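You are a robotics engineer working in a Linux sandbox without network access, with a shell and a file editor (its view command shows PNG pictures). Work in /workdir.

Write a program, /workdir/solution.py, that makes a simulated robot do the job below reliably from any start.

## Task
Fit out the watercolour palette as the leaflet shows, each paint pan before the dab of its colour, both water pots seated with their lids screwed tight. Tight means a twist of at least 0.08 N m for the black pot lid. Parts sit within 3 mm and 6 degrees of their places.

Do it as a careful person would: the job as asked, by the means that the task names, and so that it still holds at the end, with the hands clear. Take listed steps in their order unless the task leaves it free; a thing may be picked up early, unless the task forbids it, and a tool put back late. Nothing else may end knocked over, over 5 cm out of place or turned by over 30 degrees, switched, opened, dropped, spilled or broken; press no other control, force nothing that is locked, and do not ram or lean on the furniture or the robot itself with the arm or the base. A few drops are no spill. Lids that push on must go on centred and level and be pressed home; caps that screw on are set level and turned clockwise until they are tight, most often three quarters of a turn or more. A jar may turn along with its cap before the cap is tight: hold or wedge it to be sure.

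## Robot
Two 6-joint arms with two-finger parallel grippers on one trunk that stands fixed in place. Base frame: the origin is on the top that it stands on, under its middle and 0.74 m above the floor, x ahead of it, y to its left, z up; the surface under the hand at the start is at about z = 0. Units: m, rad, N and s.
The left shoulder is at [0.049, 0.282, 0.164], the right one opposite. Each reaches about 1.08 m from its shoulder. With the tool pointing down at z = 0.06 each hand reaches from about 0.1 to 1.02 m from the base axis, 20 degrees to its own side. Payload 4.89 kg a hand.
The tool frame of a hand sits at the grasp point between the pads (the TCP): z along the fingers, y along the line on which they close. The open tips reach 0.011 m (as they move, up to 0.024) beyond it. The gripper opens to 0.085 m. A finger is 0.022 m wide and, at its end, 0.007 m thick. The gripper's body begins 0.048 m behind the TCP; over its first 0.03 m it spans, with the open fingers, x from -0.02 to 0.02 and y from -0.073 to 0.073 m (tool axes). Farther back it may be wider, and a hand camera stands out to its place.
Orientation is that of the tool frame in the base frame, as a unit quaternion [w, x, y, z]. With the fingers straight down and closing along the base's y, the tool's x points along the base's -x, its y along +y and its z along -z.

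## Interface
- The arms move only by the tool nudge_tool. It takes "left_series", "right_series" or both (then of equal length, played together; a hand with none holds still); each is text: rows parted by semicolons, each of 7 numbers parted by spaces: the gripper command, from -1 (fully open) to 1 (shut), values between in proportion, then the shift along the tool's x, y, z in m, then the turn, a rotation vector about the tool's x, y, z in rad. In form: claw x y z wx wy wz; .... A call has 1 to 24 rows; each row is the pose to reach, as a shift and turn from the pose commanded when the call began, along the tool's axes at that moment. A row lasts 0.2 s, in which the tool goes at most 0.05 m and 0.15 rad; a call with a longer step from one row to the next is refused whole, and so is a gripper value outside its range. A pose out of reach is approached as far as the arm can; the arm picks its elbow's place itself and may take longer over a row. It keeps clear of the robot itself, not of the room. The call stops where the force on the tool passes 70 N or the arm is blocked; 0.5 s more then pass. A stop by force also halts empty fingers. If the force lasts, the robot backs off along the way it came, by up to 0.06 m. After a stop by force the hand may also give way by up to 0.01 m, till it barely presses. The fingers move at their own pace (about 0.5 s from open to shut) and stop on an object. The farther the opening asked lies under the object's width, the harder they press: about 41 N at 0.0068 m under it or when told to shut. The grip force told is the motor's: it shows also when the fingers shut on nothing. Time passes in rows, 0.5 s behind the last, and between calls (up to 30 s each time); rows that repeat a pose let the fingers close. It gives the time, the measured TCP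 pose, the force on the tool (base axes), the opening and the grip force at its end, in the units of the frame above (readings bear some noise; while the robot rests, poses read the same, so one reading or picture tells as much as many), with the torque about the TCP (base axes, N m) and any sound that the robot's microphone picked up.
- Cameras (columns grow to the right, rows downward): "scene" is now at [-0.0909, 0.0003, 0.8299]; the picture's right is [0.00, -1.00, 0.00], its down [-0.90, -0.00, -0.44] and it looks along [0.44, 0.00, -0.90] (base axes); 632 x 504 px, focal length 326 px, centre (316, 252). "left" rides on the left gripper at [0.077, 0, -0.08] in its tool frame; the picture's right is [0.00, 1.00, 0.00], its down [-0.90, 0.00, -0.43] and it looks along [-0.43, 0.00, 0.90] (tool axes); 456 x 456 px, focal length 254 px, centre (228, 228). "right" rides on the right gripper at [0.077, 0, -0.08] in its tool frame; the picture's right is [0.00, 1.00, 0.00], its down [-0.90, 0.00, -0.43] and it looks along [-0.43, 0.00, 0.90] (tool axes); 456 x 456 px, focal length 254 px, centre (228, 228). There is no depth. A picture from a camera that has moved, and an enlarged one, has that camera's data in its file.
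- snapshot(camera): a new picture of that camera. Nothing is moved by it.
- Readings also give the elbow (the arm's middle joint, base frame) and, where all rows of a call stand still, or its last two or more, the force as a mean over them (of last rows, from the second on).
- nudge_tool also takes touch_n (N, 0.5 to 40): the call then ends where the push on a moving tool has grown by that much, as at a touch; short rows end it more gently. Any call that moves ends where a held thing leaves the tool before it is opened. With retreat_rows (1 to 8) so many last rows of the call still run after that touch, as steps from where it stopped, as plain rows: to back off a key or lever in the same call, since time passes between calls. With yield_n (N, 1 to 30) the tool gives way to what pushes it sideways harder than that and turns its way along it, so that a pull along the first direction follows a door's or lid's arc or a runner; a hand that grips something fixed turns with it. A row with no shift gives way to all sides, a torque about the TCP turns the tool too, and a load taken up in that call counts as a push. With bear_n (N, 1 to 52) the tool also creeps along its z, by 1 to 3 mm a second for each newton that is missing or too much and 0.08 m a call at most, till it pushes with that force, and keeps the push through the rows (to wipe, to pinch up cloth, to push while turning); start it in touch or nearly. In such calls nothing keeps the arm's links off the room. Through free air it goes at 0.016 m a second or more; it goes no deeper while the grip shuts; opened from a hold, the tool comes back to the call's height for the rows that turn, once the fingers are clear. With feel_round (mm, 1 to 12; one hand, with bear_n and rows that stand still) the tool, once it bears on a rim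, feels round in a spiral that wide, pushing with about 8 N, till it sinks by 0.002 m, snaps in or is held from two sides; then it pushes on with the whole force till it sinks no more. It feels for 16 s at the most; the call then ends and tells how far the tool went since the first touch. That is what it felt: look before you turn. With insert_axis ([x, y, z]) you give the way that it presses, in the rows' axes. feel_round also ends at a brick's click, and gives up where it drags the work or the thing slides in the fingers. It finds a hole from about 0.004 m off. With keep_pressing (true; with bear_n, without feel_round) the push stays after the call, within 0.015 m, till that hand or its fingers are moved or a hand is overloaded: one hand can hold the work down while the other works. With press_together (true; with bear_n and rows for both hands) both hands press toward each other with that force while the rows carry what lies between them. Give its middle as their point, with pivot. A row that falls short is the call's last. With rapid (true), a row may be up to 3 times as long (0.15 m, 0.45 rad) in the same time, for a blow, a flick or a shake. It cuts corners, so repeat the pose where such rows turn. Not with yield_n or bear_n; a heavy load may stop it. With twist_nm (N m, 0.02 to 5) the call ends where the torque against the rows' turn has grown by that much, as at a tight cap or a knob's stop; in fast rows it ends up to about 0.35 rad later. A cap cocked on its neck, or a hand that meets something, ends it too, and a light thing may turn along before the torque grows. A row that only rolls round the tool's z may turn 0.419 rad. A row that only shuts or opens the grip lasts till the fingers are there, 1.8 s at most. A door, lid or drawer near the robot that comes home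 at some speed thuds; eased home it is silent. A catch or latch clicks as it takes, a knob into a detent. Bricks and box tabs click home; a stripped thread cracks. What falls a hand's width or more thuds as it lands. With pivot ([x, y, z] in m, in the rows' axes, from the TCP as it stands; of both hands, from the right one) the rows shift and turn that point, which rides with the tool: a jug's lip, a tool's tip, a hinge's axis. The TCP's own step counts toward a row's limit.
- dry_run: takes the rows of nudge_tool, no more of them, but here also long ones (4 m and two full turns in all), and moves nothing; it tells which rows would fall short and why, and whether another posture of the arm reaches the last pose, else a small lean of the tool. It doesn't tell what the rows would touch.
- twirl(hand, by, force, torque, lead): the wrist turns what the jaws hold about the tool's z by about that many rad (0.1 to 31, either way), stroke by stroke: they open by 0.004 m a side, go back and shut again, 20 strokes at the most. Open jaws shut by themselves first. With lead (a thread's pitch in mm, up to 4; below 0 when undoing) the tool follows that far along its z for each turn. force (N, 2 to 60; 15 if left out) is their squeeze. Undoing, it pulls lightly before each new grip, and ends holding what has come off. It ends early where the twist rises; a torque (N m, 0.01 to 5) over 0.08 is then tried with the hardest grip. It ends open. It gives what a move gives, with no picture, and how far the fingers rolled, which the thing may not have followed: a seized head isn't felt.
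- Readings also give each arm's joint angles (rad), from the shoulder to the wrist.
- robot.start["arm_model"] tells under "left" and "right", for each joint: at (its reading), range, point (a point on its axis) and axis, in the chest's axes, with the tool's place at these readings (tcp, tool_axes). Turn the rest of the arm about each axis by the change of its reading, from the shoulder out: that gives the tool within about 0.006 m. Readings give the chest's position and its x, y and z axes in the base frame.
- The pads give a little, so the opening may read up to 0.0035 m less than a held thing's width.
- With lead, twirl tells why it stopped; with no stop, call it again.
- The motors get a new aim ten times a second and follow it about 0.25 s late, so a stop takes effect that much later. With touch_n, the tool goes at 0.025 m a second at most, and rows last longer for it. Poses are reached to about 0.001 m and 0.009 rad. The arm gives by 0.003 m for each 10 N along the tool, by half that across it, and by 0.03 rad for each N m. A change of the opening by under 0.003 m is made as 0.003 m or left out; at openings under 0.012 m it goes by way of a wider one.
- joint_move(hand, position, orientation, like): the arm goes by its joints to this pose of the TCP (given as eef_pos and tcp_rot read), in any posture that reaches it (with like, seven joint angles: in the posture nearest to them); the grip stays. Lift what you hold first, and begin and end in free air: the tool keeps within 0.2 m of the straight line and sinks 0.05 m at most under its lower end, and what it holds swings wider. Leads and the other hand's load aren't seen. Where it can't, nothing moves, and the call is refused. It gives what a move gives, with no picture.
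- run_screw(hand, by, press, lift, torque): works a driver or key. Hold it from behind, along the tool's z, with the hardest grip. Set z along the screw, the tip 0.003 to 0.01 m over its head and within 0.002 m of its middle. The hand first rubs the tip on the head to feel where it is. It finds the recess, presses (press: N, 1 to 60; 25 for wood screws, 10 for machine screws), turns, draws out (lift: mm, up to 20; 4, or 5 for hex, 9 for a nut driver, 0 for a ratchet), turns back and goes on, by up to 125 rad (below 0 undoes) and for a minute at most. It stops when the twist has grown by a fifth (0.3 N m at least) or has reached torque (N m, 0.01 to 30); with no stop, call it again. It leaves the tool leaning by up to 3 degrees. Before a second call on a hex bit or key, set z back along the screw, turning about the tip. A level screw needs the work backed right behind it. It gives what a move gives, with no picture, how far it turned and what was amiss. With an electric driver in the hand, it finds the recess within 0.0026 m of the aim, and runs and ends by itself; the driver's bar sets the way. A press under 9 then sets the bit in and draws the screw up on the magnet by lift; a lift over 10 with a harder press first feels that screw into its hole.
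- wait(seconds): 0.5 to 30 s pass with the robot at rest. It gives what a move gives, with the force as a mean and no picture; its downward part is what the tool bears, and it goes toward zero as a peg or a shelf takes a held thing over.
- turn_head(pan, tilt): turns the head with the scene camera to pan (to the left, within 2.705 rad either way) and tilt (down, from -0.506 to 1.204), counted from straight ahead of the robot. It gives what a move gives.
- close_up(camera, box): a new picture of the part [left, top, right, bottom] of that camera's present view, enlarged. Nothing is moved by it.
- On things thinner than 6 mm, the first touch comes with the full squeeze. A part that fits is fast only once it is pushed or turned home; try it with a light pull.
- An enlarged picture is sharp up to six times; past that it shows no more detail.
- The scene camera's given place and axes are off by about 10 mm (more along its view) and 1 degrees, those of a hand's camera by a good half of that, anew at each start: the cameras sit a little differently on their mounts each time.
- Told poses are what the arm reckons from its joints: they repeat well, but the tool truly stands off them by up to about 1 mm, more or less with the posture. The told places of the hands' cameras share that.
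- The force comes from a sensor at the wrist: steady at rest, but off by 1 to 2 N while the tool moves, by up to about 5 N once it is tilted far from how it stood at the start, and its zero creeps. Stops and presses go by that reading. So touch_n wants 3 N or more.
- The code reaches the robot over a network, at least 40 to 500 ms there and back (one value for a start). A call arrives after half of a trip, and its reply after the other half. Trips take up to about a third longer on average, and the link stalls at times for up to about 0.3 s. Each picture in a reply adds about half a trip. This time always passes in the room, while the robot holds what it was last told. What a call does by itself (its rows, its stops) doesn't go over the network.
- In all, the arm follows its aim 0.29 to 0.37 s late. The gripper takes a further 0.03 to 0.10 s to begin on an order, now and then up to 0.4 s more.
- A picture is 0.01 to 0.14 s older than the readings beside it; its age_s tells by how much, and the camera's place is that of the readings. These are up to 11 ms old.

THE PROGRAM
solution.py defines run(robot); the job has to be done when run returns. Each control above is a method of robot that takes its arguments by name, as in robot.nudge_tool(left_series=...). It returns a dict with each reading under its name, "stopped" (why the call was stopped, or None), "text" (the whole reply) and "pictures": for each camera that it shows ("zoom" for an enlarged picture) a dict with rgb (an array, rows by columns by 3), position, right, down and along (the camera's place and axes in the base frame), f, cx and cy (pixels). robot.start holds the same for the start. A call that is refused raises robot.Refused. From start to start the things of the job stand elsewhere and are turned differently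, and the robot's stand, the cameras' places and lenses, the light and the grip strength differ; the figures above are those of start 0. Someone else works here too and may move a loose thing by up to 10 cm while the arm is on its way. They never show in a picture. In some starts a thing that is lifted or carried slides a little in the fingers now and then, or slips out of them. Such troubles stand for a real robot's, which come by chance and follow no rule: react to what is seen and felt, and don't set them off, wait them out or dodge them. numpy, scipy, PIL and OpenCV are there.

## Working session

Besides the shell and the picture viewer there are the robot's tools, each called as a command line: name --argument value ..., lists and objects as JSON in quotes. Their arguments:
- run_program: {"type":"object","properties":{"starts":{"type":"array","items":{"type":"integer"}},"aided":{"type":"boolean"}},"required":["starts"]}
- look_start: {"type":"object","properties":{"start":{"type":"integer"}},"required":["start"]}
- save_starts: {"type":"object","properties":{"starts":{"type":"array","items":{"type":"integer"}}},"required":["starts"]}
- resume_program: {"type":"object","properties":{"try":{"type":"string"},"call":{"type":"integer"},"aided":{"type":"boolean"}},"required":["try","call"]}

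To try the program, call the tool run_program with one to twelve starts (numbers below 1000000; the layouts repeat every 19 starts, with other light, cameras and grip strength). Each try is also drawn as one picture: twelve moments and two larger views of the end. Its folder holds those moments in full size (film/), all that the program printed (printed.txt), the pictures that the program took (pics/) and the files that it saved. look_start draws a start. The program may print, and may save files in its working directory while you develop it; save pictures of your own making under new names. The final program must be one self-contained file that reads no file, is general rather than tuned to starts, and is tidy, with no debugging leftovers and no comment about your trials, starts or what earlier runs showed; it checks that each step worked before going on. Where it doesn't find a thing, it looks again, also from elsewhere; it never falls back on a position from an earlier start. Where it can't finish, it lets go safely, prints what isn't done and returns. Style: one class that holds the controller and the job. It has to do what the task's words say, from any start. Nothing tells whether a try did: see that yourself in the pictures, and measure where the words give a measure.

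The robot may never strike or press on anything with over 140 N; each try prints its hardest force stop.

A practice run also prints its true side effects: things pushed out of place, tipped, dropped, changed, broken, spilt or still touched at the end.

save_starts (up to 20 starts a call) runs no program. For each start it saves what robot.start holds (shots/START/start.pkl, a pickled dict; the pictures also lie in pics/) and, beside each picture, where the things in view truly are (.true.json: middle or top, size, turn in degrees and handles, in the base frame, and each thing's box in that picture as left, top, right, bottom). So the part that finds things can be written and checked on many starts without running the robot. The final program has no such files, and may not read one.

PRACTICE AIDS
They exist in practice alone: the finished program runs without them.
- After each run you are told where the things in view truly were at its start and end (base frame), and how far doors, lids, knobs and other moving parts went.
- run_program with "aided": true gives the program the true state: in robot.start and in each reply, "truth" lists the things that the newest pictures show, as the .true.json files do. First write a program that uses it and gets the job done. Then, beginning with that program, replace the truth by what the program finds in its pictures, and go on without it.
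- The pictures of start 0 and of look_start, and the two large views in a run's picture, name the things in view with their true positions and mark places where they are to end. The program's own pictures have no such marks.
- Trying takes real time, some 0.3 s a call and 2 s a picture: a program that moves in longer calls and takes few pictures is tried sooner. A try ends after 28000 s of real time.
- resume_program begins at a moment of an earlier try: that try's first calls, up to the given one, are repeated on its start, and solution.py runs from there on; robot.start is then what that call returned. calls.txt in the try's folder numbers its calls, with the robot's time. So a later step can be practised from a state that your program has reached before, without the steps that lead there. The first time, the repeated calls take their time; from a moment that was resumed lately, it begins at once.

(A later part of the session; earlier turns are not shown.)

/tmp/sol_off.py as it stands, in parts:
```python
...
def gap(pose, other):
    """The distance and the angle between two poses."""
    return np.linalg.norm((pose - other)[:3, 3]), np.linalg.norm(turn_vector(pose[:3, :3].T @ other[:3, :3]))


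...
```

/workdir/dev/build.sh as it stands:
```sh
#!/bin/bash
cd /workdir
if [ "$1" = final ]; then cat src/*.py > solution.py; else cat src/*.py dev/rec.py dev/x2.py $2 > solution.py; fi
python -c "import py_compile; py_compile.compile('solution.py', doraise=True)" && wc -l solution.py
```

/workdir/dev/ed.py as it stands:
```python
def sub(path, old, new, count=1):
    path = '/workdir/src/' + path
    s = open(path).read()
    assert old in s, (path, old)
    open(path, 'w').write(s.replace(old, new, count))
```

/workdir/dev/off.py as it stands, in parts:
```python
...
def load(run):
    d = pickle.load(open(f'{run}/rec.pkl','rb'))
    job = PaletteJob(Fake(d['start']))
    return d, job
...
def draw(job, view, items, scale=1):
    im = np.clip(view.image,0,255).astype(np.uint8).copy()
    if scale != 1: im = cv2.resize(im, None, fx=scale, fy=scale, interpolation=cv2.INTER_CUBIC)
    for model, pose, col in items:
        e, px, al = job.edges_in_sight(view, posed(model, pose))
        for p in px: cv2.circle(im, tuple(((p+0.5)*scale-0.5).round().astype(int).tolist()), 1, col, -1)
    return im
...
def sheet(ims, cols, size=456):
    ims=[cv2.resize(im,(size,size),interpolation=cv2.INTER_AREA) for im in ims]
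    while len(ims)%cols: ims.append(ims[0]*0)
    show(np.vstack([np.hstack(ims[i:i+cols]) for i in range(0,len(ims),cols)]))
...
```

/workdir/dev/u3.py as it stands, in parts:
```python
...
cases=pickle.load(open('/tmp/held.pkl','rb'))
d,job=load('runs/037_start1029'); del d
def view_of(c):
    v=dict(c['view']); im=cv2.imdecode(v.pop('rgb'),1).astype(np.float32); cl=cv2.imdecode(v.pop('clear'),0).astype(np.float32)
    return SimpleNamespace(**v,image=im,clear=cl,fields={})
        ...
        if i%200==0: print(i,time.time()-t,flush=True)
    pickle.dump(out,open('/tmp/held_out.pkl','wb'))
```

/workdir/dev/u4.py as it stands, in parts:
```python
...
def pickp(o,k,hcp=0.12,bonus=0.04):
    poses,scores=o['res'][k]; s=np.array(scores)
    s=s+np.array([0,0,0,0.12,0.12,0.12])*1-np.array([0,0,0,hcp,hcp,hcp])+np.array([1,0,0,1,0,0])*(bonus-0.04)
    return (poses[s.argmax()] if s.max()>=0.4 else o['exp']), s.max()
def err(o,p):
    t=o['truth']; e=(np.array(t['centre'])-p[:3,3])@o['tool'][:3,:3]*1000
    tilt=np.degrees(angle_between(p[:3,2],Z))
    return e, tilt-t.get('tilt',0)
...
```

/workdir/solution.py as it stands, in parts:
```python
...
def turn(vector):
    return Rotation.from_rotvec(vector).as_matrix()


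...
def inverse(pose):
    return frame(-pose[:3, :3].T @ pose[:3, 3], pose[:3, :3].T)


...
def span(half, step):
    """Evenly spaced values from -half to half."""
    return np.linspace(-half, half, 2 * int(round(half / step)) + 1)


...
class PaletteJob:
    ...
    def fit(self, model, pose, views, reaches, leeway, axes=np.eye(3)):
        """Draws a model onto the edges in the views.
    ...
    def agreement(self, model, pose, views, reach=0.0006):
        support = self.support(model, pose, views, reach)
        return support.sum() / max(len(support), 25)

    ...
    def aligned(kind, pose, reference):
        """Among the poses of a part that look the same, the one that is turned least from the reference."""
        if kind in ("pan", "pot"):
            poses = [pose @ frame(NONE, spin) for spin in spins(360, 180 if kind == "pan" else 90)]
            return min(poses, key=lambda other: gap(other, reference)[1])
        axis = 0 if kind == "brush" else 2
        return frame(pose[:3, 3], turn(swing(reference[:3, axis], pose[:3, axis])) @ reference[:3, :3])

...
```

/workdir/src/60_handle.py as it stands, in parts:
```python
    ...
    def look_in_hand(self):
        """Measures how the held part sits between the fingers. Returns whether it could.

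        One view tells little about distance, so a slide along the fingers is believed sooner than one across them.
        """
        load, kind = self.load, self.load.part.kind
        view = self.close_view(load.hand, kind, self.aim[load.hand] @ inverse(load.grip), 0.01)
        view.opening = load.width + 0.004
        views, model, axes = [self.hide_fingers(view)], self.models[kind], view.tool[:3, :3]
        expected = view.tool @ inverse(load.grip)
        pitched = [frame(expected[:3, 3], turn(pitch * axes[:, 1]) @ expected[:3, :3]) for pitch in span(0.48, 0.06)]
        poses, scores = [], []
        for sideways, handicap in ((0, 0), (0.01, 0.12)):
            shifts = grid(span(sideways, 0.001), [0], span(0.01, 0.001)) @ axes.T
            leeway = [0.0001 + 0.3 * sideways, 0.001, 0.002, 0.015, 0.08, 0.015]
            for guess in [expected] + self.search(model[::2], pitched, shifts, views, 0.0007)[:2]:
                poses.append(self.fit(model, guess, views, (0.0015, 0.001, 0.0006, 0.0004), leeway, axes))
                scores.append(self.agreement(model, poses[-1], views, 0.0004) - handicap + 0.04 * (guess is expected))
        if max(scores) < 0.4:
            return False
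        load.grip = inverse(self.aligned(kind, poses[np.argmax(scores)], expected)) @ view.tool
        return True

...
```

```bash
cd /workdir; export OMP_NUM_THREADS=1 OPENBLAS_NUM_THREADS=1; cat > dev/u5.py <<'E'
exec(open('/workdir/dev/u4.py').read().split("if __name__")[0])
np.set_printoptions(precision=1)
for o in out:
    if o['kind']=='pan' and o['truth']:
        E={k:err(o,o['exp'] if k=='exp' else pickp(o,k)[0]) for k in ('exp','old','y','ynp')}
        bad=any(abs(e[0])>3.5 or abs(e[2])>4.5 or abs(t)>8 for k,(e,t) in E.items())
        if bad or o['run'].startswith('037'):
            print(o['i'],o['run'],o['call'],'tilt',o['truth'].get('tilt',0),' | '.join(f"{k} {e[0]:5.1f} {e[1]:4.1f} {e[2]:5.1f} t{t:3.0f}"+('' if k=='exp' else f' s{pickp(o,k)[1]:.2f}') for k,(e,t) in E.items()))
print()
for o in out:
    if not o['truth']:
        a,b,c=(pickp(o,k) for k in('old','y','ynp'))
        if max(gap(a[0],b[0])[0],gap(a[0],c[0])[0])>0.003 or max(gap(a[0],b[0])[1],gap(a[0],c[0])[1])>0.1:
            print(o['i'],o['run'],o['call'],o['kind'],[(((p-o['exp'])[:3,3]@o['tool'][:3,:3]*1000),round(np.degrees(gap(p,o['exp'])[1])),round(s,2)) for p,s in (a,b,c)])
E
python dev/u5.py | sed 's/array//g; s/np.float64//g'
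```

```text
2 025_start110 146 tilt 0 exp  -0.5 -0.1   1.1 t  0 | old  -0.5  0.4  -0.5 t  3 s0.73 | y  -0.5  1.2  -0.9 t  5 s0.73 | ynp  -0.5  1.2  -1.3 t 13 s0.79
140 025_start116 95 tilt 18 exp  -0.9 -0.4  -0.2 t -1 | old   4.7 -1.2  -6.5 t  2 s0.75 | y   0.6 -1.9  -0.8 t -2 s0.86 | ynp  -0.9 -0.6   0.7 t  0 s0.82
141 025_start116 99 tilt 16 exp   3.3 -1.4  -5.7 t  1 | old   3.3 -1.4  -5.8 t  2 s0.94 | y   3.3 -1.4  -5.8 t  2 s0.94 | ynp   3.3 -1.4  -5.8 t  2 s0.94
164 025_start117 142 tilt 1 exp  -1.3 -0.5  -0.9 t -1 | old  -1.3 -0.5  -3.0 t 10 s0.93 | y  -1.3 -0.5  -3.0 t 10 s0.93 | ynp  -1.3 -0.5  -3.2 t 11 s0.94
165 025_start117 146 tilt 10 exp  -0.9  0.4  -2.4 t-10 | old  -0.9  0.5  -2.3 t-10 s0.98 | y  -0.9  0.5  -2.3 t-10 s0.98 | ynp  -0.9  0.5  -2.3 t-10 s0.98
171 025_start117 280 tilt 1 exp  -0.3 -0.4  -0.2 t -1 | old  -0.3 -0.4  -2.3 t  9 s0.91 | y  -0.3 -0.4  -2.3 t  9 s0.91 | ynp  -0.3 -0.4  -2.7 t 10 s0.86
172 025_start117 284 tilt 9 exp  -0.7 -0.7  -2.2 t -9 | old  -0.7 -0.8  -2.1 t -9 s0.86 | y  -0.7 -0.8  -2.1 t -9 s0.86 | ynp  -0.7 -0.8  -2.1 t -9 s0.89
201 025_start118 345 tilt 4 exp  -3.3  0.1   6.1 t -4 | old   3.5  0.9  -3.1 t -2 s0.83 | y   3.5  0.9  -3.1 t -2 s0.84 | ynp   3.4  0.9  -2.8 t -3 s0.86
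235 026_start120 96 tilt 17 exp   1.1  0.4  -0.3 t  0 | old   3.6 -1.4  -2.4 t  0 s0.81 | y   1.1 -1.8   0.2 t  1 s0.92 | ynp   1.1 -1.7   0.1 t  2 s0.93
245 026_start120 329 tilt 3 exp  -1.0 -0.8   3.0 t -3 | old   5.5 -1.4  -5.7 t -2 s0.59 | y  -1.0 -2.3   1.6 t  1 s0.66 | ynp   2.9 -1.9  -1.5 t -0 s0.84
246 026_start120 333 tilt 2 exp   5.3  1.4  -6.0 t -2 | old   5.3  1.5  -6.3 t -0 s0.67 | y   5.3  1.5  -6.3 t -0 s0.67 | ynp   2.5  1.0  -1.5 t -1 s0.82
301 026_start122 412 tilt 1 exp  -1.5  0.4   1.2 t -1 | old  -1.5 -0.9   2.0 t  7 s0.80 | y   3.5 -0.2  -1.8 t  2 s0.81 | ynp   5.6 -0.1  -1.7 t 15 s0.77
433 026_start128 299 tilt 1 exp   2.4 -0.4  -1.3 t -1 | old   2.3 -0.2  -5.0 t  1 s0.72 | y   2.3 -0.2  -5.0 t  1 s0.72 | ynp   2.3 -0.1  -4.4 t -1 s0.83
776 028_start141 250 tilt 1 exp  -1.0  0.3  -0.8 t -1 | old   1.7  0.1  -1.9 t -1 s0.91 | y   1.7  0.1  -1.9 t -1 s0.91 | ynp  -1.0  0.1  -1.8 t 13 s0.63
1019 030_start152 100 tilt 25 exp   1.6 -0.3  -0.4 t -8 | old   1.6 -0.4  -0.6 t -8 s0.97 | y   1.6 -0.4  -0.6 t -8 s0.97 | ynp   1.6 -0.4  -0.6 t -8 s0.97
1130 030_start157 97 tilt 1 exp   1.8 -0.2  -1.1 t -1 | old   1.8 -1.1  -3.1 t -1 s0.76 | y   1.8 -0.6  -9.7 t 32 s0.78 | ynp   1.8 -0.8  -9.7 t 32 s0.83
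1182 030_start159 291 tilt 9 exp  -0.9 -2.0  -0.3 t -9 | old  -0.9 -2.0  -0.2 t -9 s0.99 | y  -0.9 -2.0  -0.2 t -9 s0.99 | ynp  -0.9 -2.1  -0.1 t -8 s1.01
1196 030_start160 95 tilt 90 exp  -1.4  0.2  -0.3 t -0 | old  -1.4 -0.2  -4.9 t  0 s0.58 | y   0.5 -1.6  -0.4 t  0 s0.82 | ynp   0.5 -1.6  -0.4 t  0 s0.82
1197 030_start160 99 tilt 90 exp  -0.8  0.5  -5.0 t -0 | old  -0.8 -0.1  -5.1 t -0 s0.61 | y   1.4 -0.9  -0.7 t -0 s0.74 | ynp   1.4 -0.9  -0.7 t -0 s0.74
1206 030_start160 286 tilt 1 exp  -1.4 -0.1   0.1 t -1 | old  -1.4 -0.0   1.4 t  8 s0.61 | y  -1.4 -2.4   1.2 t  8 s0.84 | ynp  -1.4 -2.4   1.2 t  9 s0.84
1207 030_start160 290 tilt 9 exp  -0.9  1.6   0.9 t -9 | old  -0.9  1.6   1.0 t -9 s0.68 | y  -0.9 -1.1   1.0 t -8 s0.79 | ynp  -0.9 -1.1   1.1 t -8 s0.83
1210 030_start160 355 tilt 1 exp  -1.7  0.1  -1.2 t -1 | old   8.3 -0.8 -10.1 t 10 s0.54 | y  -1.7 -2.1   1.5 t  2 s0.76 | ynp  -1.7 -2.1   1.5 t  2 s0.85
1211 030_start160 359 tilt 11 exp   8.0 -1.3 -10.9 t-11 | old   8.0 -1.6  -9.1 t -9 s0.69 | y   8.0 -1.6  -9.1 t -9 s0.69 | ynp   8.0 -2.5  -9.1 t-10 s0.75
1232 030_start161 235 tilt 1 exp   1.3  0.4   1.0 t -1 | old   1.3  1.2  -1.6 t  8 s0.99 | y   1.3  1.3  -1.5 t  8 s0.99 | ynp   1.3  1.3  -1.5 t  8 s0.99
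1233 030_start161 239 tilt 9 exp   0.4  0.6  -2.1 t -9 | old   0.5  0.7  -2.3 t -8 s0.96 | y   0.5  0.7  -2.3 t -8 s0.96 | ynp   0.5  0.7  -2.2 t -9 s1.00
1362 031_start166 306 tilt 0 exp  -1.2 -1.2   0.2 t  0 | old   2.7 -1.7  -2.3 t  1 s0.76 | y   2.7 -1.7  -2.3 t  1 s0.76 | ynp  -1.2 -2.0   1.0 t 10 s0.76
1417 031_start168 259 tilt 1 exp  -0.0  1.2   4.6 t -1 | old  -0.0  0.7  -0.3 t  1 s0.82 | y  -0.0  0.5  -0.3 t  0 s0.77 | ynp  -0.0  0.4  -0.3 t  1 s0.86
1550 032_start171 528 tilt 1 exp   0.3 -0.5  -0.5 t -1 | old   0.3  0.4  -4.5 t 11 s0.88 | y   0.3  0.5  -4.0 t  7 s0.95 | ynp   0.3  0.5  -2.9 t  1 s1.01
1551 032_start171 532 tilt 11 exp   1.1  0.6  -4.3 t-11 | old   1.1  0.7  -3.8 t -8 s1.02 | y   1.1  0.7  -3.8 t -8 s1.02 | ynp   1.1  0.7  -3.8 t -8 s1.02
1601 032_start173 383 tilt 90 exp  -0.6 -0.7  -0.5 t -0 | old   5.7 -0.6  -8.9 t 20 s0.74 | y   2.6 -1.5  -1.5 t -0 s0.80 | ynp   2.6 -1.5  -1.5 t -0 s0.80
1602 032_start173 387 tilt 160 exp   5.0 -0.5  -8.7 t 20 | old   5.0 -0.5  -8.5 t 20 s0.90 | y   5.0 -0.5  -8.5 t 20 s0.90 | ynp   5.0 -0.5  -8.5 t 20 s0.90
1620 032_start174 141 tilt 1 exp  -1.4 -0.5   0.3 t -1 | old  -1.4  0.9  -1.9 t  9 s0.96 | y  -1.4  1.0  -1.7 t  8 s0.97 | ynp  -1.4  1.0  -1.7 t  8 s0.97
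1621 032_start174 145 tilt 10 exp  -0.8  0.8  -1.7 t-10 | old  -0.8  0.8  -1.5 t -8 s0.95 | y  -0.8  0.8  -1.5 t -8 s0.95 | ynp  -0.8  0.8  -1.5 t -8 s1.01
1698 032_start175 260 tilt 17 exp  -0.9 -0.0  -0.0 t  0 | old   1.7  0.1  -0.0 t -8 s0.75 | y   1.7  0.1  -0.0 t -8 s0.75 | ynp  -0.9 -2.5  -1.2 t  8 s0.91
1702 032_start175 332 tilt 0 exp  -2.4  0.5  -0.0 t  0 | old   3.1  0.2  -6.2 t  1 s0.58 | y  -2.4 -1.3   1.1 t  2 s0.72 | ynp  -2.4 -1.3   1.2 t  2 s0.84
1703 032_start175 337 tilt 2 exp   2.5  1.0  -5.6 t -2 | old   2.5  0.9  -5.6 t -2 s0.78 | y   2.5  0.9  -5.6 t -2 s0.78 | ynp   2.5  0.9  -5.2 t -1 s0.87
1707 032_start175 462 tilt 1 exp  -1.9  0.7  -1.0 t -1 | old  -1.9 -0.2  -2.0 t 20 s0.86 | y  -1.9 -0.5  -2.0 t 20 s0.87 | ynp  -1.9 -0.5  -2.0 t 20 s0.87
1708 032_start175 466 tilt 21 exp  -1.8 -0.4  -1.8 t-21 | old  -1.8 -0.5  -1.8 t-21 s0.84 | y  -1.8 -0.5  -1.8 t-21 s0.84 | ynp  -1.8 -0.5  -1.6 t-21 s0.88
1710 032_start175 512 tilt 1 exp  -2.5  0.6  -0.6 t -1 | old   2.2  0.2  -5.7 t -0 s0.60 | y  -2.5 -1.2   0.8 t -0 s0.77 | ynp  -2.5 -1.2   0.8 t  0 s0.93
1711 032_start175 517 tilt 2 exp   2.8  1.2  -4.7 t -2 | old   2.8  1.1  -4.6 t -2 s0.70 | y   2.8  1.1  -4.6 t -2 s0.70 | ynp   2.8  1.1  -4.6 t -2 s0.88
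1722 032_start176 124 tilt 180 exp   0.8  0.3   0.6 t-180 | old   0.8  0.4  -0.7 t-179 s0.61 | y   0.8  0.4  -0.7 t-179 s0.61 | ynp   0.8  0.4  -0.7 t-179 s0.63
1737 032_start176 519 tilt 179 exp  -0.4  0.5   0.4 t-179 | old  -0.3  0.7   0.7 t-177 s0.61 | y  -0.3  0.7   0.7 t-177 s0.61 | ynp  -0.3  0.6   0.5 t-178 s0.63
1798 033_start179 141 tilt 180 exp  -1.0  1.8  -0.4 t-180 | old   1.3  2.1  -1.5 t-180 s0.41 | y   1.3  2.1  -1.5 t-180 s0.41 | ynp   1.3  2.1  -1.5 t-180 s0.42
1920 037_start1029 160 tilt 3 exp  -0.3 -0.2   0.7 t -3 | old  -0.3  0.2   0.8 t -2 s0.50 | y  -0.3 -2.7   0.9 t -0 s0.63 | ynp  -0.3 -2.7   0.8 t -0 s0.80
1921 037_start1029 186 tilt 1 exp   1.5 -0.7   1.0 t -1 | old   1.5 -0.5  -1.0 t  0 s0.57 | y   1.5 -2.8  -1.0 t  0 s0.82 | ynp   1.5 -2.8  -1.0 t  1 s0.94
1922 037_start1029 209 tilt 1 exp  -0.6 -0.5   0.1 t -1 | old  -0.6 -0.5  -2.9 t  9 s0.67 | y  -0.6 -2.6  -2.6 t  8 s0.97 | ynp  -0.6 -2.6  -2.5 t  7 s0.97
1923 037_start1029 213 tilt 9 exp   0.5 -0.8  -2.3 t -9 | old   0.5 -0.8  -2.0 t -7 s0.70 | y   0.5 -2.9  -1.9 t -7 s0.99 | ynp   0.5 -2.9  -1.9 t -7 s0.99
1924 037_start1029 232 tilt 0 exp   1.7 -0.5  -0.3 t  0 | old   1.7 -0.3  -1.3 t  0 s0.55 | y   1.7 -2.6  -1.4 t  0 s0.80 | ynp   1.7 -2.6  -1.4 t  0 s0.93
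1925 037_start1029 255 tilt 1 exp  -0.2 -0.5   1.1 t -1 | old  -0.2 -0.2   0.1 t  1 s0.59 | y  -0.2 -2.9   0.0 t  1 s0.77 | ynp   1.4 -2.6  -1.8 t -0 s0.80
1926 037_start1029 280 tilt 1 exp   1.3 -0.4   1.3 t -1 | old   1.3 -0.3  -1.4 t -0 s0.57 | y   1.3 -2.5  -1.3 t -0 s0.84 | ynp   1.3 -2.5  -1.4 t -0 s0.94
1927 037_start1029 305 tilt 1 exp   1.0 -0.7   1.6 t -1 | old   1.0 -1.3   0.3 t -1 s0.62 | y   1.0 -3.0   0.3 t -1 s0.87 | ynp   1.0 -3.0   0.3 t -1 s0.96
1928 037_start1029 330 tilt 0 exp   0.6 -0.7   0.5 t  0 | old   4.5 -1.9  -6.3 t  2 s0.52 | y   0.6 -3.0   0.1 t  1 s0.70 | ynp   0.7 -2.9  -0.5 t  1 s0.81
1929 037_start1029 335 tilt 3 exp   4.9 -2.4  -6.1 t -3 | old   4.9 -2.4  -6.1 t -3 s0.70 | y   4.9 -2.4  -6.1 t -3 s0.70 | ynp   4.9 -2.4  -6.1 t -3 s0.80
1930 037_start1029 358 tilt 2 exp   0.2 -1.1  -1.1 t -2 | old   0.2 -1.7   0.2 t -0 s0.57 | y   0.2 -3.4   0.3 t -1 s0.72 | ynp   0.2 -3.4   0.2 t -1 s0.92
1931 037_start1029 381 tilt 1 exp  -0.1 -1.0   0.9 t -1 | old  -0.1 -0.8  -0.6 t  3 s0.58 | y  -0.1 -3.2  -1.3 t  7 s0.99 | ynp  -0.1 -3.2  -1.3 t  7 s0.99
1932 037_start1029 400 tilt 0 exp  -2.3 -0.3  -0.5 t  0 | old   6.1 -1.0  -9.1 t  2 s0.52 | y  -2.3 -2.8   0.2 t  7 s0.68 | ynp  -2.3 -2.9   0.7 t  5 s0.81
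1933 037_start1029 405 tilt 2 exp   6.4 -1.5  -9.0 t -2 | old   6.4 -1.5  -9.0 t -2 s0.71 | y   6.4 -1.5  -9.0 t -2 s0.71 | ynp   6.4 -1.5  -9.0 t -2 s0.83
1934 037_start1029 428 tilt 1 exp   1.1 -0.3  -0.7 t -1 | old   1.1 -0.2  -0.5 t -0 s0.58 | y   1.1 -2.4  -0.5 t -0 s0.87 | ynp   1.1 -2.4  -0.6 t  0 s0.96
1935 037_start1029 452 tilt 1 exp   1.6 -0.8   1.9 t -1 | old   1.6 -0.7  -2.3 t -0 s0.55 | y   1.6 -2.7  -2.3 t -0 s0.83 | ynp   1.6 -2.7  -2.3 t -0 s0.94
1936 037_start1029 457 tilt 1 exp   1.4 -2.4  -1.8 t -1 | old   1.4 -2.7  -1.5 t -0 s0.82 | y   1.4 -2.7  -1.5 t -0 s0.82 | ynp   1.4 -2.7  -1.5 t  0 s0.94
1937 037_start1029 481 tilt 1 exp   1.5 -0.4   1.7 t -1 | old   1.5 -0.3  -1.0 t -1 s0.57 | y   1.5 -2.4  -1.0 t -1 s0.80 | ynp   1.5 -2.4  -1.0 t -1 s0.92
1938 037_start1029 504 tilt 1 exp   1.5 -0.3   0.6 t -1 | old   2.0 -2.1  -3.1 t -0 s0.63 | y   1.5 -2.3  -2.4 t -0 s0.80 | ynp   1.5 -2.2  -2.5 t -0 s0.92
1939 037_start1029 555 tilt 1 exp  -1.7 -1.1   1.5 t -1 | old   6.0 -1.8  -8.7 t  1 s0.48 | y  -1.7 -3.6   1.6 t  2 s0.67 | ynp  -1.7 -3.4   0.5 t  6 s0.81

43 025_start111 583 brush [(([-2. ,  0.4,  2.3]), 1, (0.76)), (([ 0. ,  0.9, -0.8]), 1, (0.81)), (([ 0. ,  0.9, -0.8]), 1, (0.81))]
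284 026_start121 566 brush [(([ 0. , -0. ,  1.4]), 2, (0.74)), (([ 0. , -1. ,  4.5]), 6, (0.76)), (([ 0. , -1. ,  4.5]), 6, (0.76))]
471 026_start129 686 brush [(([-0. ,  0.9, -2.1]), 2, (0.82)), (([-0. ,  1. ,  3.8]), 12, (0.84)), (([-0. ,  1. ,  3.8]), 12, (0.84))]
880 028_start145 622 brush [(([-0. ,  0.7, -0.8]), 0, (0.8)), (([-1.8,  0.9,  2.3]), 1, (0.81)), (([-1.8,  0.9,  2.3]), 1, (0.81))]
1125 030_start156 515 lid [(([0. , 0.5, 0.7]), 1, (0.79)), (([-0. ,  0.7, -0.4]), 6, (0.81)), (([-0. ,  0.7, -0.4]), 6, (0.81))]
1325 031_start164 752 brush [(([-0. , -0.4, -0.8]), 1, (0.72)), (([-2.6, -0.9,  2.5]), 1, (0.77)), (([-2.6, -0.9,  2.5]), 1, (0.77))]
1327 031_start164 814 brush [(([-2.5, -0.5,  1.4]), 1, (0.73)), (([-0. , -0.9, -2.1]), 0, (0.8)), (([-0. , -0.9, -2.1]), 0, (0.8))]
1453 031_start169 664 brush [(([-0. , -0.2, -0.4]), 1, (0.83)), (([ 0. , -0.5,  3.3]), 6, (0.84)), (([ 0. , -0.5,  3.3]), 6, (0.84))]
1792 033_start178 453 lid [(([ 2.1,  0.5, -0.3]), 27, (0.79)), (([-0. ,  1.1, -0.3]), 1, (0.79)), (([-0. ,  1.1, -0.3]), 1, (0.79))]
```

```bash
cd /workdir; export OMP_NUM_THREADS=1 OPENBLAS_NUM_THREADS=1; cat > dev/u6.py <<'E'
exec(open('/workdir/dev/u4.py').read().split("if __name__")[0])
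def pk(o,k,pen,hcp):
    poses,scores=o['res'][k]; s=np.array(scores)+np.array([0,0,0,1,1,1])*(0.12-hcp)-pen*np.array([gap(p,o['exp'])[1] for p in poses])
    return poses[s.argmax()] if s.max()>=0.4 else o['exp']
prev={}
first=[]
for o in out:
    second=prev.get('run')==o['run'] and o['call']-prev['call']<=6; prev=o
    if not second: first.append(o)
P=[o for o in first if o['kind']=='pan' and o['truth'] and o['truth'].get('tilt',0)<100]
print(len(P))
for k in ('old','y'):
  for pen in (0,0.1,0.2,0.3):
    for hcp in (0.12,0.16):
        E=[err(o,pk(o,k,pen,hcp)) for o in P]; e=np.array([a for a,_ in E]); t=np.array([b for _,b in E]); e-=np.median(e,0)
        print(f'{k:4} pen {pen} hcp {hcp:4} rms {np.sqrt((e**2).mean(0)).round(2)} |x|>2.5: {(abs(e[:,0])>2.5).sum():3} >4: {(abs(e[:,0])>4).sum():3} |z|>3: {(abs(e[:,2])>3).sum():3} >5: {(abs(e[:,2])>5).sum():3} tilt>6: {(abs(t)>6).sum():3} >10: {(abs(t)>10).sum():3}')
for pen in (0.1,0.2):
  print('pen',pen)
  for o in out:
    if o['kind']!='pan':
        a,b=pk(o,'old',0,0.12),pk(o,'old',pen,0.12)
        if gap(a,b)[0]>0.002 or gap(a,b)[1]>0.07: print(o['i'],o['run'],o['call'],o['kind'],[(((p-o['exp'])[:3,3]@o['tool'][:3,:3]*1000).round(1),round(np.degrees(gap(p,o['exp'])[1]))) for p in (a,b)], o['truth'] and err(o,b))
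E
python dev/u6.py | sed 's/array//g; s/np.float64//g'
```

```text
1126
old  pen 0 hcp 0.12 rms [1.2  0.82 1.22] |x|>2.5:  26 >4:   7 |z|>3:  20 >5:   9 tilt>6:  14 >10:   5
old  pen 0 hcp 0.16 rms [1.16 0.82 1.11] |x|>2.5:  26 >4:   3 |z|>3:  13 >5:   3 tilt>6:  14 >10:   4
old  pen 0.1 hcp 0.12 rms [1.19 0.83 1.2 ] |x|>2.5:  25 >4:   6 |z|>3:  19 >5:   8 tilt>6:  12 >10:   3
old  pen 0.1 hcp 0.16 rms [1.16 0.82 1.11] |x|>2.5:  26 >4:   3 |z|>3:  13 >5:   3 tilt>6:  13 >10:   3
old  pen 0.2 hcp 0.12 rms [1.19 0.83 1.19] |x|>2.5:  25 >4:   6 |z|>3:  19 >5:   8 tilt>6:   9 >10:   3
old  pen 0.2 hcp 0.16 rms [1.14 0.83 1.07] |x|>2.5:  25 >4:   2 |z|>3:  12 >5:   2 tilt>6:   9 >10:   2
old  pen 0.3 hcp 0.12 rms [1.19 0.83 1.19] |x|>2.5:  25 >4:   6 |z|>3:  18 >5:   8 tilt>6:   9 >10:   3
old  pen 0.3 hcp 0.16 rms [1.14 0.83 1.07] |x|>2.5:  25 >4:   2 |z|>3:  11 >5:   2 tilt>6:   8 >10:   2
y    pen 0 hcp 0.12 rms [1.12 0.99 1.09] |x|>2.5:  22 >4:   0 |z|>3:  10 >5:   1 tilt>6:  14 >10:   3
y    pen 0 hcp 0.16 rms [1.12 1.   1.09] |x|>2.5:  26 >4:   0 |z|>3:   9 >5:   1 tilt>6:  16 >10:   3
y    pen 0.1 hcp 0.12 rms [1.12 0.99 1.07] |x|>2.5:  22 >4:   0 |z|>3:   9 >5:   0 tilt>6:  12 >10:   1
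y    pen 0.1 hcp 0.16 rms [1.12 1.   1.06] |x|>2.5:  26 >4:   0 |z|>3:   8 >5:   0 tilt>6:  14 >10:   1
y    pen 0.2 hcp 0.12 rms [1.12 0.99 1.06] |x|>2.5:  22 >4:   0 |z|>3:  10 >5:   0 tilt>6:  11 >10:   0
y    pen 0.2 hcp 0.16 rms [1.12 1.   1.06] |x|>2.5:  26 >4:   0 |z|>3:   8 >5:   0 tilt>6:  13 >10:   1
y    pen 0.3 hcp 0.12 rms [1.12 0.99 1.07] |x|>2.5:  22 >4:   0 |z|>3:  10 >5:   0 tilt>6:  10 >10:   0
y    pen 0.3 hcp 0.16 rms [1.12 1.   1.06] |x|>2.5:  26 >4:   0 |z|>3:   9 >5:   0 tilt>6:  10 >10:   0
pen 0.1
1374 031_start166 621 lid [(([-0. , -0. , -4.3]), 16), (([ 0. ,  0.2, -0.8]), 7)] None
1792 033_start178 453 lid [(([ 2.1,  0.5, -0.3]), 27), (([0. , 0.4, 0.3]), 3)] None
pen 0.2
19 025_start110 616 lid [(([-0. ,  0.1,  0. ]), 4), (([0. , 0.1, 0.8]), 1)] None
92 025_start113 609 dish [(([ 0. , -0.4,  1.9]), 4), (([0., 0., 0.]), 0)] (([1.2514, 0.6775, 0.6701]), (0.1444634031246116))
261 026_start120 692 brush [(([-1.6, -0.2,  2. ]), 1), (([-0. , -0.2, -0.6]), 0)] None
1267 031_start162 595 brush [(([-5.3, -0.1,  5.7]), 3), (([-0. , -0.1, -2.3]), 1)] None
1374 031_start166 621 lid [(([-0. , -0. , -4.3]), 16), (([ 0. ,  0.2, -0.8]), 7)] None
1792 033_start178 453 lid [(([ 2.1,  0.5, -0.3]), 27), (([0. , 0.4, 0.3]), 3)] None
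```

```bash
cd /workdir; export OMP_NUM_THREADS=1 OPENBLAS_NUM_THREADS=1; cat > dev/u7.py <<'E'
exec(open('/workdir/dev/u3.py').read().split("if __name__")[0])
out={o['i']:o for o in pickle.load(open('/tmp/held_out.pkl','rb'))}
ims=[]
for pen in (0,0.2):
  for i in (1374,1792,1267,19):
    o=out[i]; poses,scores=o['res']['old']; s=np.array(scores)-pen*np.array([gap(p,o['exp'])[1] for p in poses])
    im=draw(job,view_of(cases[i]),[(job.models[o['kind']],poses[s.argmax()],(0,255,0))]); cv2.putText(im,f"{i} pen {pen}",(3,22),0,0.8,(255,255,0),2); ims.append(im)
sheet(ims,4,420)
E
python dev/u7.py; grep -A7 "#621 " runs/031_start166/log.txt | cut -c1-170; echo; grep -A7 "#453 " runs/033_start178/log.txt | cut -c1-170; echo;  grep -A5 "#595 " runs/031_start162/log.txt | cut -c1-170
```

```text
  872 #621   held ag [0.72 0.73 0.77 0.72 0.8  0.86] d[-0.   -0.03 -4.3 ] r[  0.  -16.3  -0. ]
  878 #624   press FAILED d[-0.04 -0.45  5.91] r[-0.2 -0.  -0.2] F [-0.2  0.1  0.7] calls 3
  884 #629   again ag 0.87 d[-2.68  1.25  0.05] r[-0.1 -0.   0. ]
  884 #629 PLAN lid of water pot 1 try 7 lid@[ 360 -256   17] tilt 0 right cost 0.52 w 0.037 lean 0/0 
  888 #633   again ag 0.92 d[-0.57  3.49  0.16] r[-70.8 164.9  -0.2]
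  888 #633   pick FAILED
  888 #633 PLAN lid of water pot 1 try 8 lid@[ 359 -253   17] tilt 179 right cost 2.19 w 0.037 lean 60/33 STAGE [ 0.15 -0.09  0.02] tilt 90 cpu 1.0
  894 #637   again ag 0.94 d[-0.12 -0.02 -0.04] r[-0.7 -0.4 -0. ]

  595 #453   held ag [0.73 0.69 0.73 0.72 0.7  0.9 ] d[ 2.06  0.49 -0.27] r[  0.1 -27.   -0. ]
  595 #454   palette ag [0.93 0.93] n 164 d[-0.25  0.06  0.  ] r[0. 0. 0.]
  595 #454 PLAN lid of water pot 1 try 2 lid@[ 397 -279   17] tilt 1 right cost 0.04 w 0.037 lean 28/11 STAGE [ 0.42 -0.27  0.02] tilt 17 cpu 1.2
  595 #455 INJECT lid at [ 427.61 -124.15   88.83] row 3
  600 #457   go FAILED right [ 0.43 -0.27  0.09] [-0.16 -0.12 -0.98]
  600 #457   holds FAILED 0.037 0.0249 at [ 428.3 -208.4   86.4]
  616 #479   palette ag [0.97 0.97] n 324 d[ 0.23 -0.2   0.  ] r[0.  0.  0.1]
  616 #479 STOCK [ 0.42 -0.21  0.01] r0.13 views 3 cpu 1 gone [] new 1 ['lid@[ 494 -127    8] tilt 1 ag 0.96 ev 0.30'] missing {}

  810 #595   held ag [0.62 0.56 0.65 0.72 0.71 0.79] d[-5.33 -0.13  5.72] r[ 0.  -3.1  0.2]
  810 #596   palette ag [0.95 0.95] n 122 d[-0.26  0.49  0.  ] r[ 0.  0. -0.]
  810 #596 PLAN red brush try 2 brush@[ 200 -225   23] tilt 1 right cost 0.07 w 0.012 lean 15/15 
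  814 #600   held ag [0.78 0.78 0.75 0.76 0.71 0.76] d[0.   0.01 0.  ] r[ 0.  0. -0.]
  814 #601   palette ag [0.93 0.93] n 152 d[-0.16 -0.04  0.  ] r[0. 0. 0.]
  819 #604   press d[-0.59 -0.1  -2.36] r[ 0.2  0.1 -0. ] F [-1.6 -0.4  2.7] calls 3
```

View /tmp/v.png

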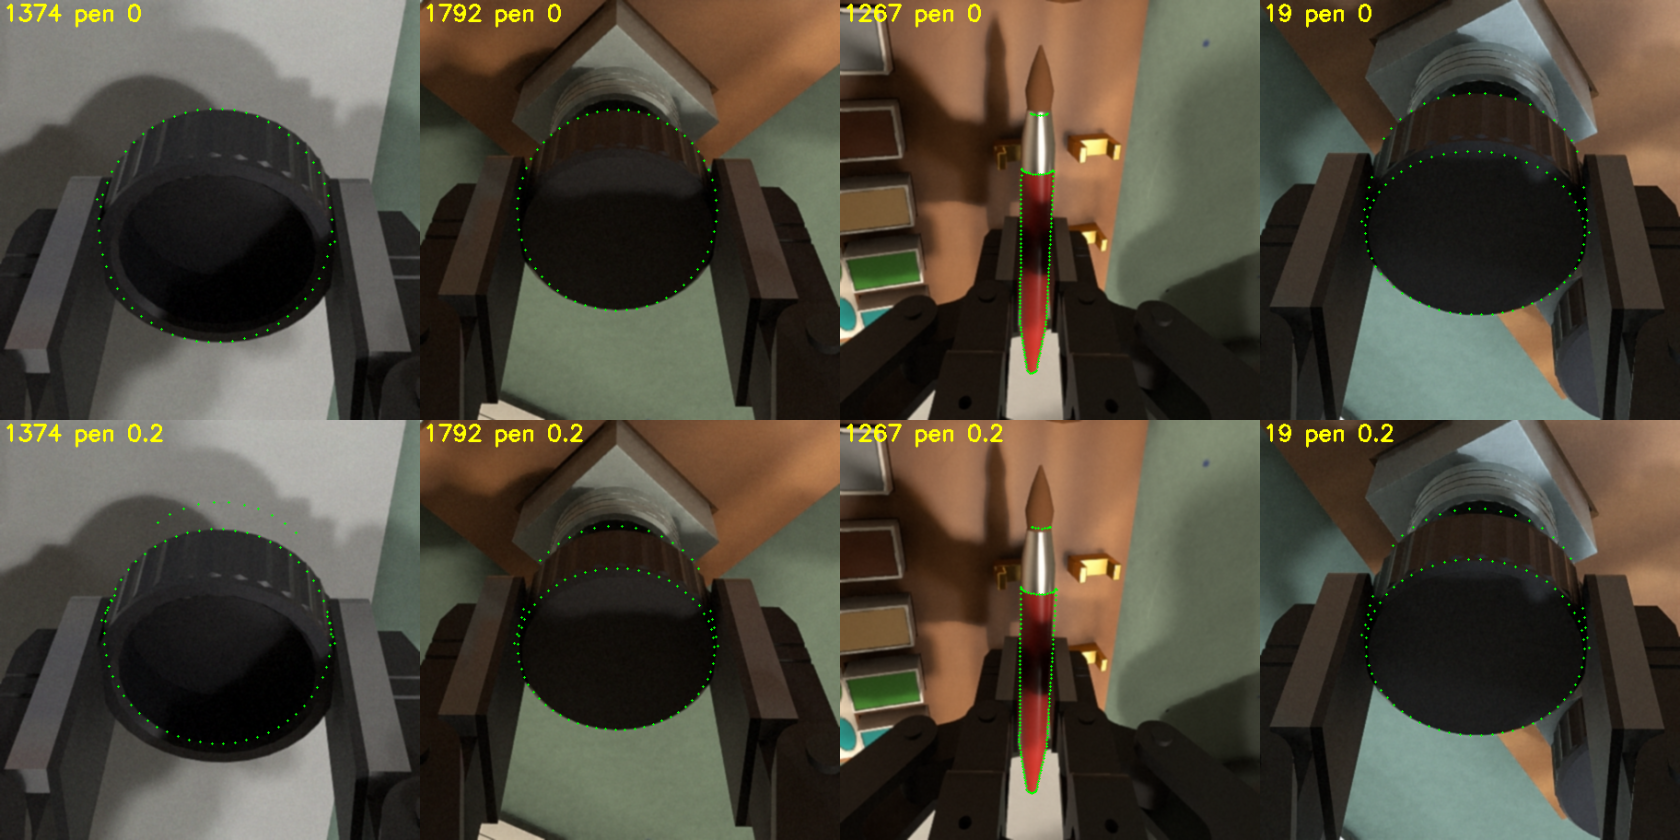

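```bash
cd /workdir; export OMP_NUM_THREADS=1 OPENBLAS_NUM_THREADS=1; python - <<'E'
exec(open('/workdir/dev/ed.py').read())
sub('60_handle.py','''        One view tells little about distance, so a slide along the fingers is believed sooner than one across them.
''','''        One view tells little about distance, so a slide along the fingers is believed sooner than one across them, or a turn.
        A pan's narrow rim is also sought toward either finger, since the camera's place is known no better than its width.
''')
sub('60_handle.py','''span(sideways, 0.001), [0], span(0.01, 0.001))''','''span(sideways, 0.001), span(0.003 if kind == "pan" else 0, 0.001), span(0.01, 0.001))''')
sub('60_handle.py','''                scores.append(self.agreement(model, poses[-1], views, 0.0004) - handicap + 0.04 * (guess is expected))
''','''                doubt = handicap + 0.2 * gap(poses[-1], expected)[1] - 0.04 * (guess is expected)
                scores.append(self.agreement(model, poses[-1], views, 0.0004) - doubt)
''')
sub('60_handle.py','''poses.append(self.fit(model, guess, views, (0.0015, 0.001, 0.0006, 0.0004), leeway, axes))''','''poses.append(self.aligned(kind, self.fit(model, guess, views, (0.0015, 0.001, 0.0006, 0.0004), leeway, axes), expected))''')
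sub('60_handle.py','''inverse(self.aligned(kind, poses[np.argmax(scores)], expected)) @ view.tool''','''inverse(poses[np.argmax(scores)]) @ view.tool''')
E
dev/build.sh final; diff keep/sol_c.py solution.py
cat > dev/u8.py <<'E'
exec(open('/workdir/dev/u3.py').read().split("if __name__")[0])
out={o['i']:o for o in pickle.load(open('/tmp/held_out.pkl','rb'))}
worst=0;n=0
for i in list(range(0,len(cases),16))+list(range(1920,len(cases)))+[1130,1792]:
    if i not in out: continue
    c,o=cases[i],out[i]; v=view_of(c)
    job.load=SimpleNamespace(hand='left',part=SimpleNamespace(kind=c['kind']),grip=inverse(c['exp']),width=0.03)
    job.close_view=lambda *a: v; job.hide_fingers=lambda view: view
    ok=job.look_in_hand(); got=v.tool@inverse(job.load.grip)
    poses,scores=o['res']['y' if c['kind']=='pan' else 'old']; s=np.array(scores)-0.2*np.array([gap(p,o['exp'])[1] for p in poses])
    g=gap(got,poses[s.argmax()]); n+=1
    if g[0]>0.0005 or g[1]>0.02 or not ok: print(i,c['kind'],ok,g,s.max())
print('compared',n)
E
python dev/u8.py
```

```text
1823 solution.py
1557c1557,1558
<         One view tells little about distance, so a slide along the fingers is believed sooner than one across them.
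---
>         One view tells little about distance, so a slide along the fingers is believed sooner than one across them, or a turn.
>         A pan's narrow rim is also sought toward either finger, since the camera's place is known no better than its width.
1567c1568
<             shifts = grid(span(sideways, 0.001), [0], span(0.01, 0.001)) @ axes.T
---
>             shifts = grid(span(sideways, 0.001), span(0.003 if kind == "pan" else 0, 0.001), span(0.01, 0.001)) @ axes.T
1570,1571c1571,1573
<                 poses.append(self.fit(model, guess, views, (0.0015, 0.001, 0.0006, 0.0004), leeway, axes))
<                 scores.append(self.agreement(model, poses[-1], views, 0.0004) - handicap + 0.04 * (guess is expected))
---
>                 poses.append(self.aligned(kind, self.fit(model, guess, views, (0.0015, 0.001, 0.0006, 0.0004), leeway, axes), expected))
>                 doubt = handicap + 0.2 * gap(poses[-1], expected)[1] - 0.04 * (guess is expected)
>                 scores.append(self.agreement(model, poses[-1], views, 0.0004) - doubt)
1574c1576
<         load.grip = inverse(self.aligned(kind, poses[np.argmax(scores)], expected)) @ view.tool
---
>         load.grip = inverse(poses[np.argmax(scores)]) @ view.tool
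compared 141
```

```bash
cd /workdir; python - <<'E'
exec(open('/workdir/dev/ed.py').read())
sub('60_handle.py',"A pan's narrow rim is also sought toward either finger, since the camera's place is known no better than its width.","A pan is also sought a little toward either finger, since the camera's place may be off by more than its rim is wide.")
E
dev/build.sh final; cp solution.py keep/sol_d.py; rm -rf keep/src_d; cp -r src keep/src_d; rm -f /tmp/held.pkl
```

```text
1823 solution.py
```

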